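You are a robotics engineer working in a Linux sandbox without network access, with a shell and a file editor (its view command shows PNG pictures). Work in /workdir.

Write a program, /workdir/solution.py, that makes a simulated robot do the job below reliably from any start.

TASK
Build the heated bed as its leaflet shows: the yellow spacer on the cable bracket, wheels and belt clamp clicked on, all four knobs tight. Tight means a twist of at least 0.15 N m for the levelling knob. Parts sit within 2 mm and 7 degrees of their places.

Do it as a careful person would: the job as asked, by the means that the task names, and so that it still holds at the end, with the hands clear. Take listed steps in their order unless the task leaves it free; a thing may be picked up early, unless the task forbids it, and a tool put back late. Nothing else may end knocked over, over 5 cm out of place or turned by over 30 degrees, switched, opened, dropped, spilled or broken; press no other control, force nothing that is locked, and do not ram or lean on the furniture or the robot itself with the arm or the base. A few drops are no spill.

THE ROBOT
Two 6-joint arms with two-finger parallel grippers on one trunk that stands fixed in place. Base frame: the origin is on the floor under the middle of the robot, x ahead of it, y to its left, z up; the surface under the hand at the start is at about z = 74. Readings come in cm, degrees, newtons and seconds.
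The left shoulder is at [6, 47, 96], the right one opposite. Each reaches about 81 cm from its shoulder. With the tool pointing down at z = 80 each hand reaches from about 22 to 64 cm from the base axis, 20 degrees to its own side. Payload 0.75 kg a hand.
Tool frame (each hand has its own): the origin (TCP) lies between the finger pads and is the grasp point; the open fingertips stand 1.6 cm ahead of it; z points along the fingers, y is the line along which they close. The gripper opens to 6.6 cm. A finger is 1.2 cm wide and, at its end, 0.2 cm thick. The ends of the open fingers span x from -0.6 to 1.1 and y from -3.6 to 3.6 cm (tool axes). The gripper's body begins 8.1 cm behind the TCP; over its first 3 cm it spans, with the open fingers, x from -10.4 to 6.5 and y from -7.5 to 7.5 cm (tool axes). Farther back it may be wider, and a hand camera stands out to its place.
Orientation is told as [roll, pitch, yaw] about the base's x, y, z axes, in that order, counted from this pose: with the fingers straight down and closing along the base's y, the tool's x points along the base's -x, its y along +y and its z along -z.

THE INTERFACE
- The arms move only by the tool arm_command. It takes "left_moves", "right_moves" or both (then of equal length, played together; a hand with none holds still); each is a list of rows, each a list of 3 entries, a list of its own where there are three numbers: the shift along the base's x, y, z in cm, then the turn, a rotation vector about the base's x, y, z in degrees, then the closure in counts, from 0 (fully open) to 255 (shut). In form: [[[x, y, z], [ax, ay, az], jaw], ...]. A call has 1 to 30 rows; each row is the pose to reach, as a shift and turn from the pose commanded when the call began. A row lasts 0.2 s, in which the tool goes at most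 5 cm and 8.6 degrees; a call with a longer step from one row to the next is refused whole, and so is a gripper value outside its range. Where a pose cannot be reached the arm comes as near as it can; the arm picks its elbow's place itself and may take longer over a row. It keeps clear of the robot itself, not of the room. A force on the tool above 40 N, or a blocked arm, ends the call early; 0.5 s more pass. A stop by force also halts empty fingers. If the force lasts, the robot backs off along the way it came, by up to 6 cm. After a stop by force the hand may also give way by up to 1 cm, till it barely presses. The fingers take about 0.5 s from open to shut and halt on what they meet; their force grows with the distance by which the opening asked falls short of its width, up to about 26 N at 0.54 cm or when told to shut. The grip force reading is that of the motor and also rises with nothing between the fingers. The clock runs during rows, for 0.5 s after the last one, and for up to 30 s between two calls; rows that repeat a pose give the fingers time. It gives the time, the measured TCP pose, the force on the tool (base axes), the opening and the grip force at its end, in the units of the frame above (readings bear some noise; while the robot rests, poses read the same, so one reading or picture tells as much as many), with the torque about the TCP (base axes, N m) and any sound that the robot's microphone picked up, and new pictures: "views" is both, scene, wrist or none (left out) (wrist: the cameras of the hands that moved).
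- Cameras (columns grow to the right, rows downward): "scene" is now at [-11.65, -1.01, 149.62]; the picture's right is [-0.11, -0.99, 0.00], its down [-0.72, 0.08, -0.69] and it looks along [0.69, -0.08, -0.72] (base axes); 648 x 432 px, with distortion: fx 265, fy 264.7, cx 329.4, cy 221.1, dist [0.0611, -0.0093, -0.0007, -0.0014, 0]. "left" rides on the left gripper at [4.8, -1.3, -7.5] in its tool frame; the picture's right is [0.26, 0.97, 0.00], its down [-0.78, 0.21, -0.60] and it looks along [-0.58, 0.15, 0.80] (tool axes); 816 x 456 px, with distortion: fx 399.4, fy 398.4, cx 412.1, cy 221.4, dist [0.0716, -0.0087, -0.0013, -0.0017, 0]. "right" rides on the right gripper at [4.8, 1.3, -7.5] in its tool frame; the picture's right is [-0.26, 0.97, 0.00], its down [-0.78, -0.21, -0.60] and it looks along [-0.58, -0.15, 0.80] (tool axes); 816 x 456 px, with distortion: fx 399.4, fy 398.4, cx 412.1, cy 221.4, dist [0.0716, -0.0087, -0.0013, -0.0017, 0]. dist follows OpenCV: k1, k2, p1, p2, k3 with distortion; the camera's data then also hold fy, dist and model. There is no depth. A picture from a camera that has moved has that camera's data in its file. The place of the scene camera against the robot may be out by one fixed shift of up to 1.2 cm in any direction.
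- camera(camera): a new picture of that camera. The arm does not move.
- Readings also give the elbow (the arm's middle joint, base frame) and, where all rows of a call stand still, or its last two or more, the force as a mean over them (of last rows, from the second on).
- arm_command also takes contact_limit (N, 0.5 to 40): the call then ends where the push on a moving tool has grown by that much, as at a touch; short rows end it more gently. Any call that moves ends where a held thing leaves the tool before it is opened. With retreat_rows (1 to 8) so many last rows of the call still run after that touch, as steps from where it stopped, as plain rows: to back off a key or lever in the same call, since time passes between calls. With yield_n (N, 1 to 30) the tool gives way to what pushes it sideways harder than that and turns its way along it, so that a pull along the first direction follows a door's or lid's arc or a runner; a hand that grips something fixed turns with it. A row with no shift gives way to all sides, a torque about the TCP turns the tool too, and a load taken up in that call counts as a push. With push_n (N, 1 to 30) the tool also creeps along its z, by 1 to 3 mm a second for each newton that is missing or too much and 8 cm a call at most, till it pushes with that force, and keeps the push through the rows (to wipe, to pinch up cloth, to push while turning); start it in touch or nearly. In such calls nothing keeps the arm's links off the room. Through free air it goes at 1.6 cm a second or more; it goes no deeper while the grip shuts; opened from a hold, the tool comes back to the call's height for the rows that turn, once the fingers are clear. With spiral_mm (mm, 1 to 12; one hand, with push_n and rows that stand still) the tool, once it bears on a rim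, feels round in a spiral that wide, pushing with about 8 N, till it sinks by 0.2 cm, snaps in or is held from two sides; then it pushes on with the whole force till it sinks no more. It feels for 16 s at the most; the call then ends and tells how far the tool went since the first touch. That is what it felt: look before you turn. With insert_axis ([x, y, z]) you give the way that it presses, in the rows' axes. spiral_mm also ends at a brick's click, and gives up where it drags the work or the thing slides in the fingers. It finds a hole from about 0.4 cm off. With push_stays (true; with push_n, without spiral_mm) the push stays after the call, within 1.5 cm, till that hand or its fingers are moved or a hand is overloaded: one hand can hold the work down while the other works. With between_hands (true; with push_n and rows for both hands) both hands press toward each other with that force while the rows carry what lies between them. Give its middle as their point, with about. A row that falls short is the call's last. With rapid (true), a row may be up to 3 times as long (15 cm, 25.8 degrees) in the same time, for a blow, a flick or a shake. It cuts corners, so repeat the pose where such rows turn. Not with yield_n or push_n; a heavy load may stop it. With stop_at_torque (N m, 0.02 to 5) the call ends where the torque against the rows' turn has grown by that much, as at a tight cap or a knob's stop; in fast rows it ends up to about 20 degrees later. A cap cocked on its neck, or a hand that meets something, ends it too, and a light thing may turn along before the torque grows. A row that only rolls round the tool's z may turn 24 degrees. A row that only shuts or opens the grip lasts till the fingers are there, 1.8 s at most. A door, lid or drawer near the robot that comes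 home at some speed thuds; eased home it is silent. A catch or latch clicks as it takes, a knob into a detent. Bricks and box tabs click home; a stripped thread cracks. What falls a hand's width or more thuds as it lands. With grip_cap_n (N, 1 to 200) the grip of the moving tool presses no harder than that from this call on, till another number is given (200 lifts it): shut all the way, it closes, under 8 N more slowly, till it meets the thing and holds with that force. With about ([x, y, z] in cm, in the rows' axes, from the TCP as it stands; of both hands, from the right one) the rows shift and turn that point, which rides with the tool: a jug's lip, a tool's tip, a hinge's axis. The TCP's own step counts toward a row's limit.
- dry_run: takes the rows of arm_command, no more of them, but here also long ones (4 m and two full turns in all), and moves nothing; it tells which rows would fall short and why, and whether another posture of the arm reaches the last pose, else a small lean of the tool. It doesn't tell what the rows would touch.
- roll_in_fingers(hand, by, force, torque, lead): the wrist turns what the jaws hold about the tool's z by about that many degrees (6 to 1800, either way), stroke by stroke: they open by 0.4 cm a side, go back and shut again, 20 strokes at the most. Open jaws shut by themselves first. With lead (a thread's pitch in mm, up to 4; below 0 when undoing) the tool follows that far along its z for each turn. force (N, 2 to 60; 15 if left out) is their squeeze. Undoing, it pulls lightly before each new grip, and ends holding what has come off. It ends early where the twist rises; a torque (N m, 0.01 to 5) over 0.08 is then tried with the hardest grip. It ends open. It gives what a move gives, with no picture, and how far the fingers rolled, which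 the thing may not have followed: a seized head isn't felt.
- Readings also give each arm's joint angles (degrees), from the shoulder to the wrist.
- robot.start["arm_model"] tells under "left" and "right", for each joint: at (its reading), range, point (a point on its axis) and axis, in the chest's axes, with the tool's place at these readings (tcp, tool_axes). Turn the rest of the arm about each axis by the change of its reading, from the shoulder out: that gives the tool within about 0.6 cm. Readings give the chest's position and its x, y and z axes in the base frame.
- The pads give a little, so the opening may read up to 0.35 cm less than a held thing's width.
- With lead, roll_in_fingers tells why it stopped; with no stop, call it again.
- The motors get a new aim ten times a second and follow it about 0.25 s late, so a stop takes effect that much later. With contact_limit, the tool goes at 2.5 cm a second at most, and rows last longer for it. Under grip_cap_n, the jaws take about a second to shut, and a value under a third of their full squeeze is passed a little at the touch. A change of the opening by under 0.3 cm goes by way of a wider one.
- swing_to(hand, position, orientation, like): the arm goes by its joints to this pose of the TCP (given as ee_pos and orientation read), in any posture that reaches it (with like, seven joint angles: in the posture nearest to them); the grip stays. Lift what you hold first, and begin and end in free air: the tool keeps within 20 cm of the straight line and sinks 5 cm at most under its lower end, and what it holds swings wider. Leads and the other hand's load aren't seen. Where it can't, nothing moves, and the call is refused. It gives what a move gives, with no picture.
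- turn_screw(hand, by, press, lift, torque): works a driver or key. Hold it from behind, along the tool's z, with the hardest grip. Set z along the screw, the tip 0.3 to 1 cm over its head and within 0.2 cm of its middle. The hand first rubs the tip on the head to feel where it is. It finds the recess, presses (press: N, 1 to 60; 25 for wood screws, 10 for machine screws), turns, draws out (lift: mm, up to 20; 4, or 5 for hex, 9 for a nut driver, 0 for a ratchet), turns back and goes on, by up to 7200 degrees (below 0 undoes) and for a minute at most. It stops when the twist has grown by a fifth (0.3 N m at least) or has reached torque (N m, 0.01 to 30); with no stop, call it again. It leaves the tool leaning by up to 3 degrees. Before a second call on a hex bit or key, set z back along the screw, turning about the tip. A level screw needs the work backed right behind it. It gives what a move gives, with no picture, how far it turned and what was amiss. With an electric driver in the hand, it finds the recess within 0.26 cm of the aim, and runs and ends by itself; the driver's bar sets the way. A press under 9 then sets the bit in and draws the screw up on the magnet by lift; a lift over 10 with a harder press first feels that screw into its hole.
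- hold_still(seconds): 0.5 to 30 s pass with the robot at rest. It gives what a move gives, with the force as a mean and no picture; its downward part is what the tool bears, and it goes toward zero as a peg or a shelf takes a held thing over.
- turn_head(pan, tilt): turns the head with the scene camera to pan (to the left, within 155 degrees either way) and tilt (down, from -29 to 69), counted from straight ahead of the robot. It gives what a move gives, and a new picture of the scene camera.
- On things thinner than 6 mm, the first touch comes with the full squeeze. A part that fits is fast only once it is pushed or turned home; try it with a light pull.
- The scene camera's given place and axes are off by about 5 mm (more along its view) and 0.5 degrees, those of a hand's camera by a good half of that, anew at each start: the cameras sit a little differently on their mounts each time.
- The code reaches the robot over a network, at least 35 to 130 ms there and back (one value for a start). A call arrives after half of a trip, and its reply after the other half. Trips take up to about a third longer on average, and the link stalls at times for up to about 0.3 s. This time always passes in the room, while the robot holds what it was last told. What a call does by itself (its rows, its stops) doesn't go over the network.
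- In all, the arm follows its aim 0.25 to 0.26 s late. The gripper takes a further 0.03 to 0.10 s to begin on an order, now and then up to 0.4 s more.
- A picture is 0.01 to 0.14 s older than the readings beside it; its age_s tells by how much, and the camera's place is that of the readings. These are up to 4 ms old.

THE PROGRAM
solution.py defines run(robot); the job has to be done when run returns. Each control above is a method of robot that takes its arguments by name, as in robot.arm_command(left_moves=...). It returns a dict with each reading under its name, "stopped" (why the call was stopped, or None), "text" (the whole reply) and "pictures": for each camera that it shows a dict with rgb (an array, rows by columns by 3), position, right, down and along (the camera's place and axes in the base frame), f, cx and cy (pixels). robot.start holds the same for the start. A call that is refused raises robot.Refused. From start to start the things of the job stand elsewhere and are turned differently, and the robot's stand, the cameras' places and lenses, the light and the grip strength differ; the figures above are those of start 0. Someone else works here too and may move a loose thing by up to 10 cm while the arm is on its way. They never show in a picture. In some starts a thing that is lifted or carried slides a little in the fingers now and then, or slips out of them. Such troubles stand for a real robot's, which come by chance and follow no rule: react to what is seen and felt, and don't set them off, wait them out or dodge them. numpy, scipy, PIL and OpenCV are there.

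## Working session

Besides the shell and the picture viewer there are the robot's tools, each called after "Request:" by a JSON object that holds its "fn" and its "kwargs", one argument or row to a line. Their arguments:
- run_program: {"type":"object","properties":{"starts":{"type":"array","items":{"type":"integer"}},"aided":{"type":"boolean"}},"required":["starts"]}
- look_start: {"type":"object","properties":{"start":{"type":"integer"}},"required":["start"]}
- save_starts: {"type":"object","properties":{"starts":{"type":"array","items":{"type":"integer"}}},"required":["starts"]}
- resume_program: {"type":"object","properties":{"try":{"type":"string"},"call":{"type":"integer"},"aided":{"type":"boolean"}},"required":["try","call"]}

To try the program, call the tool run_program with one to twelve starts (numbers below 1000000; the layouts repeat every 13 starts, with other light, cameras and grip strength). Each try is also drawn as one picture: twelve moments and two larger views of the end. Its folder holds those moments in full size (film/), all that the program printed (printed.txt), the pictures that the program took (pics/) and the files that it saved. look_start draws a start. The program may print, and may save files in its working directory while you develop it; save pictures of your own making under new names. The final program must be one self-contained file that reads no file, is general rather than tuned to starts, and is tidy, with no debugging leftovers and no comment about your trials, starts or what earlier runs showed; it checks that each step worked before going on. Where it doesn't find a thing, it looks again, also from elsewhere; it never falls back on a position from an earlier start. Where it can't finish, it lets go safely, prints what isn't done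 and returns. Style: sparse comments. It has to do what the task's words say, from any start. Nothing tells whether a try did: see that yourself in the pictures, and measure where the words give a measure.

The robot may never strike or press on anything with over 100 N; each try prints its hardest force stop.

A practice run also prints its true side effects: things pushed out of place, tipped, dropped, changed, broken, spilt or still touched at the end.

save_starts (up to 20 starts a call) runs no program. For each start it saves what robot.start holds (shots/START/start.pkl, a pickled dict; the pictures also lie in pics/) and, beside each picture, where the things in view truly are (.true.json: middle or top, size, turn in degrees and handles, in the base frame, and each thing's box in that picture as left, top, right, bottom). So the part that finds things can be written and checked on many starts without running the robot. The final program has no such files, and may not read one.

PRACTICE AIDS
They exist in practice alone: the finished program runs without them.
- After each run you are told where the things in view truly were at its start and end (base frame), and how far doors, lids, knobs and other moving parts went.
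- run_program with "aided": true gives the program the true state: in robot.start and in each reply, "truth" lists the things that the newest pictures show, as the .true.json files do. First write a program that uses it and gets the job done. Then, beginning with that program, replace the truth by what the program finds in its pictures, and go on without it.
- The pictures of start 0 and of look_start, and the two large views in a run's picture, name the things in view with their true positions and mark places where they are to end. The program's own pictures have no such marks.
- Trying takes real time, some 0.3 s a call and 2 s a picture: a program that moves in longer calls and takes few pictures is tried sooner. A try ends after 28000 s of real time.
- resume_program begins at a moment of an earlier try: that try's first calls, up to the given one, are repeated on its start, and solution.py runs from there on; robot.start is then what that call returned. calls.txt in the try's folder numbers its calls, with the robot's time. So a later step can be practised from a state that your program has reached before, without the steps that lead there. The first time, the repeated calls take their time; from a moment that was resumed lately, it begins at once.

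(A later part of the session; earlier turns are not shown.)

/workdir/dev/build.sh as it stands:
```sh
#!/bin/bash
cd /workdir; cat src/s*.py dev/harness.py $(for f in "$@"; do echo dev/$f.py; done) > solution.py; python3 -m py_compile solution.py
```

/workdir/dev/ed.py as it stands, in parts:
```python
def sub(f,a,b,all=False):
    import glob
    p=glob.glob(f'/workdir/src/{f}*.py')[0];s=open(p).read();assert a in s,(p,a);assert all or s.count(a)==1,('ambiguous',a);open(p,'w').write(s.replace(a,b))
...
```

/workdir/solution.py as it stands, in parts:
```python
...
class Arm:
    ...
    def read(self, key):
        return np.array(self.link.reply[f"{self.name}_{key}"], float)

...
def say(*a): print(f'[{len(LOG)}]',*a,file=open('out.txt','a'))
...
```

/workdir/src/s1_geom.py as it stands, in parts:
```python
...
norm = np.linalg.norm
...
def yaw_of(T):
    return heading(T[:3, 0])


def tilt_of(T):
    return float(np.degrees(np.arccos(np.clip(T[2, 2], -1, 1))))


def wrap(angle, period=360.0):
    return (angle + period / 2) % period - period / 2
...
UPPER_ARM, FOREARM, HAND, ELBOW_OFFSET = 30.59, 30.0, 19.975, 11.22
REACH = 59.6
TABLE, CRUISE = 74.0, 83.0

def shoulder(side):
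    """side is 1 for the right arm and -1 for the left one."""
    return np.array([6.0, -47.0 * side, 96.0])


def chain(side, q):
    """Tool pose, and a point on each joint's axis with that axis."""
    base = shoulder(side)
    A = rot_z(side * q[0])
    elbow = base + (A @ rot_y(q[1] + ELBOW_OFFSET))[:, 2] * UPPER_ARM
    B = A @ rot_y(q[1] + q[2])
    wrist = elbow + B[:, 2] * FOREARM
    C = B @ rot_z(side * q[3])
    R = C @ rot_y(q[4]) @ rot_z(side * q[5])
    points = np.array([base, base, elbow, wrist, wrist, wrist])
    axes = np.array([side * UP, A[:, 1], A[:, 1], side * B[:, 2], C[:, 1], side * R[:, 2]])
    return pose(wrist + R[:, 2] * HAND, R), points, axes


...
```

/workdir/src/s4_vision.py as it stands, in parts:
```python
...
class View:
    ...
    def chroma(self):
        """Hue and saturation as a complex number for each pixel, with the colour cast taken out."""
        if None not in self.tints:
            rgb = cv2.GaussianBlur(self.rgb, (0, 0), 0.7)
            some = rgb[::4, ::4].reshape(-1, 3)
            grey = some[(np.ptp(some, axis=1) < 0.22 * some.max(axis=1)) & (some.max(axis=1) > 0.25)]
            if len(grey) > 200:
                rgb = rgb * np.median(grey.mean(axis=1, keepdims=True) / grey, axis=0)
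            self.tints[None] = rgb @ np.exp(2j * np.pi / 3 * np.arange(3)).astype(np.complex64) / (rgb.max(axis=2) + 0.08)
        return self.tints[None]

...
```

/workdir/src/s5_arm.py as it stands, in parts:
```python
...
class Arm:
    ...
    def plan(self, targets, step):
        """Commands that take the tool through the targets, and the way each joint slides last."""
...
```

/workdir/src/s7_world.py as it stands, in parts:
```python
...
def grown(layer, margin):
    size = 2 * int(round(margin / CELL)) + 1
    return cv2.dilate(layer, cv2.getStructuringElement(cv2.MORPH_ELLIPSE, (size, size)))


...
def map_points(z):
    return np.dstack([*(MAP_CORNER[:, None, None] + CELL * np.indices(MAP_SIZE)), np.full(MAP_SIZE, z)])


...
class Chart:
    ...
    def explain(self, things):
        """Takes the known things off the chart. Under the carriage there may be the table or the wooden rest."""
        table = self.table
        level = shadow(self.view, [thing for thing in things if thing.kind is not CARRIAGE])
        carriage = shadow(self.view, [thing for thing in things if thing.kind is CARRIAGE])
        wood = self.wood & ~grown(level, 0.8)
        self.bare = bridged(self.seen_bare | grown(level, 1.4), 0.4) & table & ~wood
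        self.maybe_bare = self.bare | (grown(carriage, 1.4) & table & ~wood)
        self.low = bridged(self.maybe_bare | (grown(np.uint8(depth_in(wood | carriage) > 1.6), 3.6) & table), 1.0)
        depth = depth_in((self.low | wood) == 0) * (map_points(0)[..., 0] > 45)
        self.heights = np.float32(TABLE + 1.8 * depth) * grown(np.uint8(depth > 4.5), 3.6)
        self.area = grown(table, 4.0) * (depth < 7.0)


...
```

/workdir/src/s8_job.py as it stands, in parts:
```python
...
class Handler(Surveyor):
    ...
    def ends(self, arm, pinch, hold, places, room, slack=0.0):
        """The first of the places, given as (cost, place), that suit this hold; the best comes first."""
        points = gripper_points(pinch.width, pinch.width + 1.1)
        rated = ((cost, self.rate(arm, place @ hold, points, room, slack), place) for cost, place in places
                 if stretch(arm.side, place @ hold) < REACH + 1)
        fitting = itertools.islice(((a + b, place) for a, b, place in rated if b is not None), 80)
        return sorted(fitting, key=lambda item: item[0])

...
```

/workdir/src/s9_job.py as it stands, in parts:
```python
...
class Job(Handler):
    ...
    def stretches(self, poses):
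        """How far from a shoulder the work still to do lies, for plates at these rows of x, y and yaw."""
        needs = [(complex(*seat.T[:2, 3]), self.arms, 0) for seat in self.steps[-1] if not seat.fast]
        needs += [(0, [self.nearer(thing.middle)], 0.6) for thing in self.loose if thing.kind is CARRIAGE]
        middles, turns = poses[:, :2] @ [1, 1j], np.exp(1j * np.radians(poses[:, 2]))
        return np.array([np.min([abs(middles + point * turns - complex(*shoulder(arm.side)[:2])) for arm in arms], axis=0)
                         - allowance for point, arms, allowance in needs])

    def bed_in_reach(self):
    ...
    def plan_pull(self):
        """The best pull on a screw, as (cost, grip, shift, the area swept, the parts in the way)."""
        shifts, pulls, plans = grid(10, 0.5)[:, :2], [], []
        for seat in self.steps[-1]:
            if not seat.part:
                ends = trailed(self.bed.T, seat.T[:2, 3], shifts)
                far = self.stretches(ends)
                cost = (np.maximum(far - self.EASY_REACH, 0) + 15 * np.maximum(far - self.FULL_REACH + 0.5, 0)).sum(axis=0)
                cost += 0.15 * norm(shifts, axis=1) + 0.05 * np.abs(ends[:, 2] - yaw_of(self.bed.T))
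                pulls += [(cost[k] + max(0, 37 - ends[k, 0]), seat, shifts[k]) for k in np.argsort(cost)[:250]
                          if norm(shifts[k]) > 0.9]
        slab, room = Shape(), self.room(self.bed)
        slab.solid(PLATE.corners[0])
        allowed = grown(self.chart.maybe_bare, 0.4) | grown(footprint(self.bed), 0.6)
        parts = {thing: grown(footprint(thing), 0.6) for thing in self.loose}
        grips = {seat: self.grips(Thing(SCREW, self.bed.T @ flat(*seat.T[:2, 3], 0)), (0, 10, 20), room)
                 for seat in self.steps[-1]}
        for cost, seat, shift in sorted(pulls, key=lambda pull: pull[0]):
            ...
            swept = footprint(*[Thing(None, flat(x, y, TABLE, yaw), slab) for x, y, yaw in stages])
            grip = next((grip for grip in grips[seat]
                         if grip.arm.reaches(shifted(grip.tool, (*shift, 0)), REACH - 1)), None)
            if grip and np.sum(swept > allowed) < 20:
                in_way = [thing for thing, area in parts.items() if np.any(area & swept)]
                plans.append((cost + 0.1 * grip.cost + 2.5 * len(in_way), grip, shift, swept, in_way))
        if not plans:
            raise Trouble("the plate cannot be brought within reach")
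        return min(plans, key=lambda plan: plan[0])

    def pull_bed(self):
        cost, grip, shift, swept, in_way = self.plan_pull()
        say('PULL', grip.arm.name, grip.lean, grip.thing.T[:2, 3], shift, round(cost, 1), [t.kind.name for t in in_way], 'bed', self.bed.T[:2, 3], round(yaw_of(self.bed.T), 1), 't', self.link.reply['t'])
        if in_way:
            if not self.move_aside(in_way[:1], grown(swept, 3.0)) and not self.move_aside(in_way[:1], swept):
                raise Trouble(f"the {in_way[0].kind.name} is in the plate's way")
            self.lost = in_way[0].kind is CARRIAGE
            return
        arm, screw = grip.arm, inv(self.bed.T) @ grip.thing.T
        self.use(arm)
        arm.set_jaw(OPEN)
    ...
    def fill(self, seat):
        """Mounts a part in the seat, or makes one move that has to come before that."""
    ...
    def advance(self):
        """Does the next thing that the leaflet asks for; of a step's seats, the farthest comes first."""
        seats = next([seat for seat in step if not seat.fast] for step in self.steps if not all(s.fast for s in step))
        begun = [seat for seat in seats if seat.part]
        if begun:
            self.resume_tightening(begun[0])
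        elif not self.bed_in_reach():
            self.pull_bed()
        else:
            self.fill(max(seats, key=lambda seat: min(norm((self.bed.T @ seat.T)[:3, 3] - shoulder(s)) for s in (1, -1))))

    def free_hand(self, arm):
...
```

```bash
cd /workdir && cat > dev/final.py <<'EOF'
"""Builds the final solution.py from src/, without the say() statements."""
import ast,glob,sys
text=''.join(open(f).read() for f in sorted(glob.glob('/workdir/src/s*.py')))
tree=ast.parse(text);drop=set()
for node in ast.walk(tree):
    for field in ('body','orelse','finalbody'):
        body=getattr(node,field,None)
        if isinstance(body,list):
            says=[s for s in body if isinstance(s,ast.Expr) and isinstance(s.value,ast.Call) and getattr(s.value.func,'id','')=='say']
            assert not says or len(says)<len(body),says[0].lineno
            for s in says: drop|=set(range(s.lineno,s.end_lineno+1))
out=''.join(l for k,l in enumerate(text.splitlines(True),1) if k not in drop)
assert 'say(' not in out
open(sys.argv[1],'w').write(out)
for k,l in enumerate(out.splitlines(),1):
    if len(l)>120: print('long',k,len(l),l.strip()[:70])
tree=ast.parse(out)
import collections
used=collections.Counter()
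for n in ast.walk(tree):
    if isinstance(n,ast.Name) and isinstance(n.ctx,ast.Load): used[n.id]+=1
    if isinstance(n,ast.Attribute) and isinstance(n.ctx,ast.Load): used[n.attr]+=1
for n in ast.walk(tree):
    if isinstance(n,(ast.FunctionDef,ast.ClassDef)) and not used[n.name] and not n.name.startswith('__'): print('unused def',n.name)
    if isinstance(n,ast.Attribute) and isinstance(n.ctx,ast.Store) and not used[n.attr]: print('unused attr',n.attr,n.lineno)
    if isinstance(n,ast.FunctionDef):
        loads={m.id for m in ast.walk(n) if isinstance(m,ast.Name) and isinstance(m.ctx,ast.Load)}
        stores={m.id for m in ast.walk(n) if isinstance(m,ast.Name) and isinstance(m.ctx,ast.Store)}|{a.arg for a in n.args.args}
        for s in stores-loads-{'_','self'}: print('unused var',s,'in',n.name)
for n in tree.body:
    if isinstance(n,ast.Assign):
        for m in ast.walk(n):
            if isinstance(m,ast.Name) and isinstance(m.ctx,ast.Store) and not used[m.id]: print('unused global',m.id)
print(len(out.splitlines()),'lines')
EOF
python3 dev/final.py /tmp/final.py; python3 -m pyflakes /tmp/final.py 2>&1 | head; cat dev/ed.py; cat dev/yaw.py
```

```text
long 510 122 self.tints[None] = rgb @ np.exp(2j * np.pi / 3 * np.arange(3)).astype(
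long 1718 122 return np.array([np.min([abs(middles + point * turns - complex(*should
long 1731 123 cost = (np.maximum(far - self.EASY_REACH, 0) + 15 * np.maximum(far - s
long 1959 122 self.fill(max(seats, key=lambda seat: min(norm((self.bed.T @ seat.T)[:
unused def tilt_of
unused def run
unused var cost in pull_bed
2041 lines
python3.13: No module named pyflakes
def sub(f,a,b,all=False):
    import glob
    p=glob.glob(f'/workdir/src/{f}*.py')[0];s=open(p).read();assert a in s,(p,a);assert all or s.count(a)==1,('ambiguous',a);open(p,'w').write(s.replace(a,b))
def between(f,a,b,new):
    import glob
    p=glob.glob(f'/workdir/src/{f}*.py')[0];s=open(p).read();i=s.index(a);j=s.index(b,i) if b else len(s);open(p,'w').write(s[:i]+new+s[j:])
import sys,re,glob
for f in sorted(glob.glob(f'runs/{sys.argv[1]}_start*/out.txt')):
    ph='start'; tot={}; order=[]
    for l in open(f):
        if ' PULL ' in l: ph='pull'
        m=re.search(r'MOUNT (.*?) (left|right)',l)
        if m: ph='k'+m.group(1)[-1] if 'knob' in m.group(1) else 'parts'
        m=re.search(r'AGAIN knob (\d)',l)
        if m: ph='A'+m.group(1)
        m=re.search(r' bed \[(.*?)\] ([\d.]+) (\d+)',l)
        if m and ' PULL ' not in l and float(m.group(2))>=0.4 and int(m.group(3))>=15:
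            v=[float(x) for x in m.group(1).split()]
            if ph not in tot: tot[ph]=0; order.append(ph)
            tot[ph]+=v[5]
    print(f.split('/')[1],' '.join(f'{p}:{tot[p]:.1f}' for p in order))
```

```bash
cd /workdir/dev && python3 - <<'EOF'
from ed import *
sub('s1','''def tilt_of(T):
    return float(np.degrees(np.arccos(np.clip(T[2, 2], -1, 1))))


''','')
sub('s1','''def chain(side, q):''','''def shoulder_distance(points):
    """How far the points lie from the nearer shoulder, seen from above."""
    return np.minimum(*(norm((points - shoulder(side))[..., :2], axis=-1) for side in (1, -1)))


def chain(side, q):''')
sub('s4','''            self.tints[None] = rgb @ np.exp(2j * np.pi / 3 * np.arange(3)).astype(np.complex64) / (rgb.max(axis=2) + 0.08)
''','''            hues = np.exp(2j * np.pi / 3 * np.arange(3)).astype(np.complex64)
            self.tints[None] = rgb @ hues / (rgb.max(axis=2) + 0.08)
''')
sub('s7','''        self.area = grown(table, 4.0) * (depth < 7.0)
''','''        self.area = grown(table, 4.0) * (depth < 7.0) * (shoulder_distance(map_points(0)) < FARTHEST)
''')
sub('s1','REACH = 59.6\n','REACH, FARTHEST = 59.6, 76.0\n')
sub('s9','''        return np.array([np.min([abs(middles + point * turns - complex(*shoulder(arm.side)[:2])) for arm in arms], axis=0)
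                         - allowance for point, arms, allowance in needs])
''','''        shoulders = {arm: complex(*shoulder(arm.side)[:2]) for arm in self.arms}
        return np.array([np.min([abs(middles + point * turns - shoulders[arm]) for arm in arms], axis=0) - allowance
                         for point, arms, allowance in needs])
''')
sub('s9','''                cost = (np.maximum(far - self.EASY_REACH, 0) + 15 * np.maximum(far - self.FULL_REACH + 0.5, 0)).sum(axis=0)
                cost += 0.15 * norm(shifts, axis=1) + 0.05 * np.abs(ends[:, 2] - yaw_of(self.bed.T))
''','''                strain = np.maximum(far - self.EASY_REACH, 0) + 15 * np.maximum(far - self.FULL_REACH + 0.5, 0)
                cost = strain.sum(axis=0) + 0.15 * norm(shifts, axis=1) + 0.05 * np.abs(ends[:, 2] - yaw_of(self.bed.T))
''')
sub('s9','''            self.fill(max(seats, key=lambda seat: min(norm((self.bed.T @ seat.T)[:3, 3] - shoulder(s)) for s in (1, -1))))
''','''            self.fill(max(seats, key=lambda seat: shoulder_distance((self.bed.T @ seat.T)[:3, 3])))
''')
sub('s9','''        """The best pull on a screw, as (cost, grip, shift, the area swept, the parts in the way)."""''','''        """The best pull on a screw, as (grip, shift, the area swept, the parts in the way)."""''')
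sub('s9','''        return min(plans, key=lambda plan: plan[0])

    def pull_bed(self):
        cost, grip, shift, swept, in_way = self.plan_pull()
''','''        return min(plans, key=lambda plan: plan[0])[1:]

    def pull_bed(self):
        grip, shift, swept, in_way = self.plan_pull()
''')
sub('s9','shift, round(cost, 1), [t.kind','shift, [t.kind')
EOF
cd /workdir; python3 dev/final.py /tmp/final.py; grep -n "plan_pull\|tilt_of" dev/*.py | head; dev/build.sh w; mkdir -p dev/old/src_031 && cp src/*.py dev/old/src_031/; cat dev/u8.py | head -40
```

```text
unused def run
2044 lines
dev/e7.py:14:        R.send([joints(1,R.aim)]*2,push_n=8,spiral_mm=4);state(R,'spiral');say(tip(),'tilt',tilt_of(R.tool@held))
dev/lands.py:13:        rows.append((stretch(side,T),T[2,3]>77.5,k==prev+1,e[:3]@rad,e[:3]@np.cross(UP,rad),e[2],float(m[3]),q[1],tilt_of(T@pose(R=TOOL_DOWN))));prev=k
dev/mock.py:13:        cost,g,shift,swept,in_way=s.plan_pull()
dev/t10.py:14:            s+=f" | {wrap(yaw_of(g.T)-c['yaw'],180):.0f} {f.match:.2f} {g.match:.2f}/{g.count} t{tilt_of(g.T):.1f} z{g.T[2,3]:.1f}"
dev/t12.py:3:t=[t for t in job.loose if t.kind is CARRIAGE][0];print(t.T.round(2),tilt_of(t.T))
dev/t12.py:4:cost,grip,shift,swept,in_way=job.plan_pull()
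"false sightings in logged surveys; low-match true ones"
from replay import *
exec(open('h2.py').read())
for run in sys.argv[1:]:
    job=Job(Fake(run,70));job.calibrate();job.chart=Chart(job.overview(),job.bed);S=int(run.split('start')[1])
    tr=truth(S%13);sh=job.bed.T[:2,3]-[t for t in tr if 'plate' in t['name']][0]['centre'][:2]
    P=pics_of(run);k0=job.link.robot.k;end=int([l for l in open(f'/workdir/runs/{run}/out.txt') if 'SURVEY' in l][0].split(']')[0][1:])
    false=[];best={}
    for d in P:
        if k0<=d['i']<end and d['cam']!='scene':
            v=lview(d)
            for n,kind in NAMES.items():
                if kind is CARRIAGE: continue
                for m,t in job.sightings(v,kind):
                    near=[x for x in tr if n in x['name'] and norm(t.middle[:2]-sh-x['centre'][:2])<2.5]
                    if near: key=(n,tuple(near[0]['centre'][:2]));best[key]=max(best.get(key,0),m)
                    else: false.append((d['i'],n,t.middle[:2].round().tolist(),round(m,2)))
    print(run,len(best),'least',sorted((round(m,2),k[0]) for k,m in best.items())[:2],'FALSE',false,flush=True)
```

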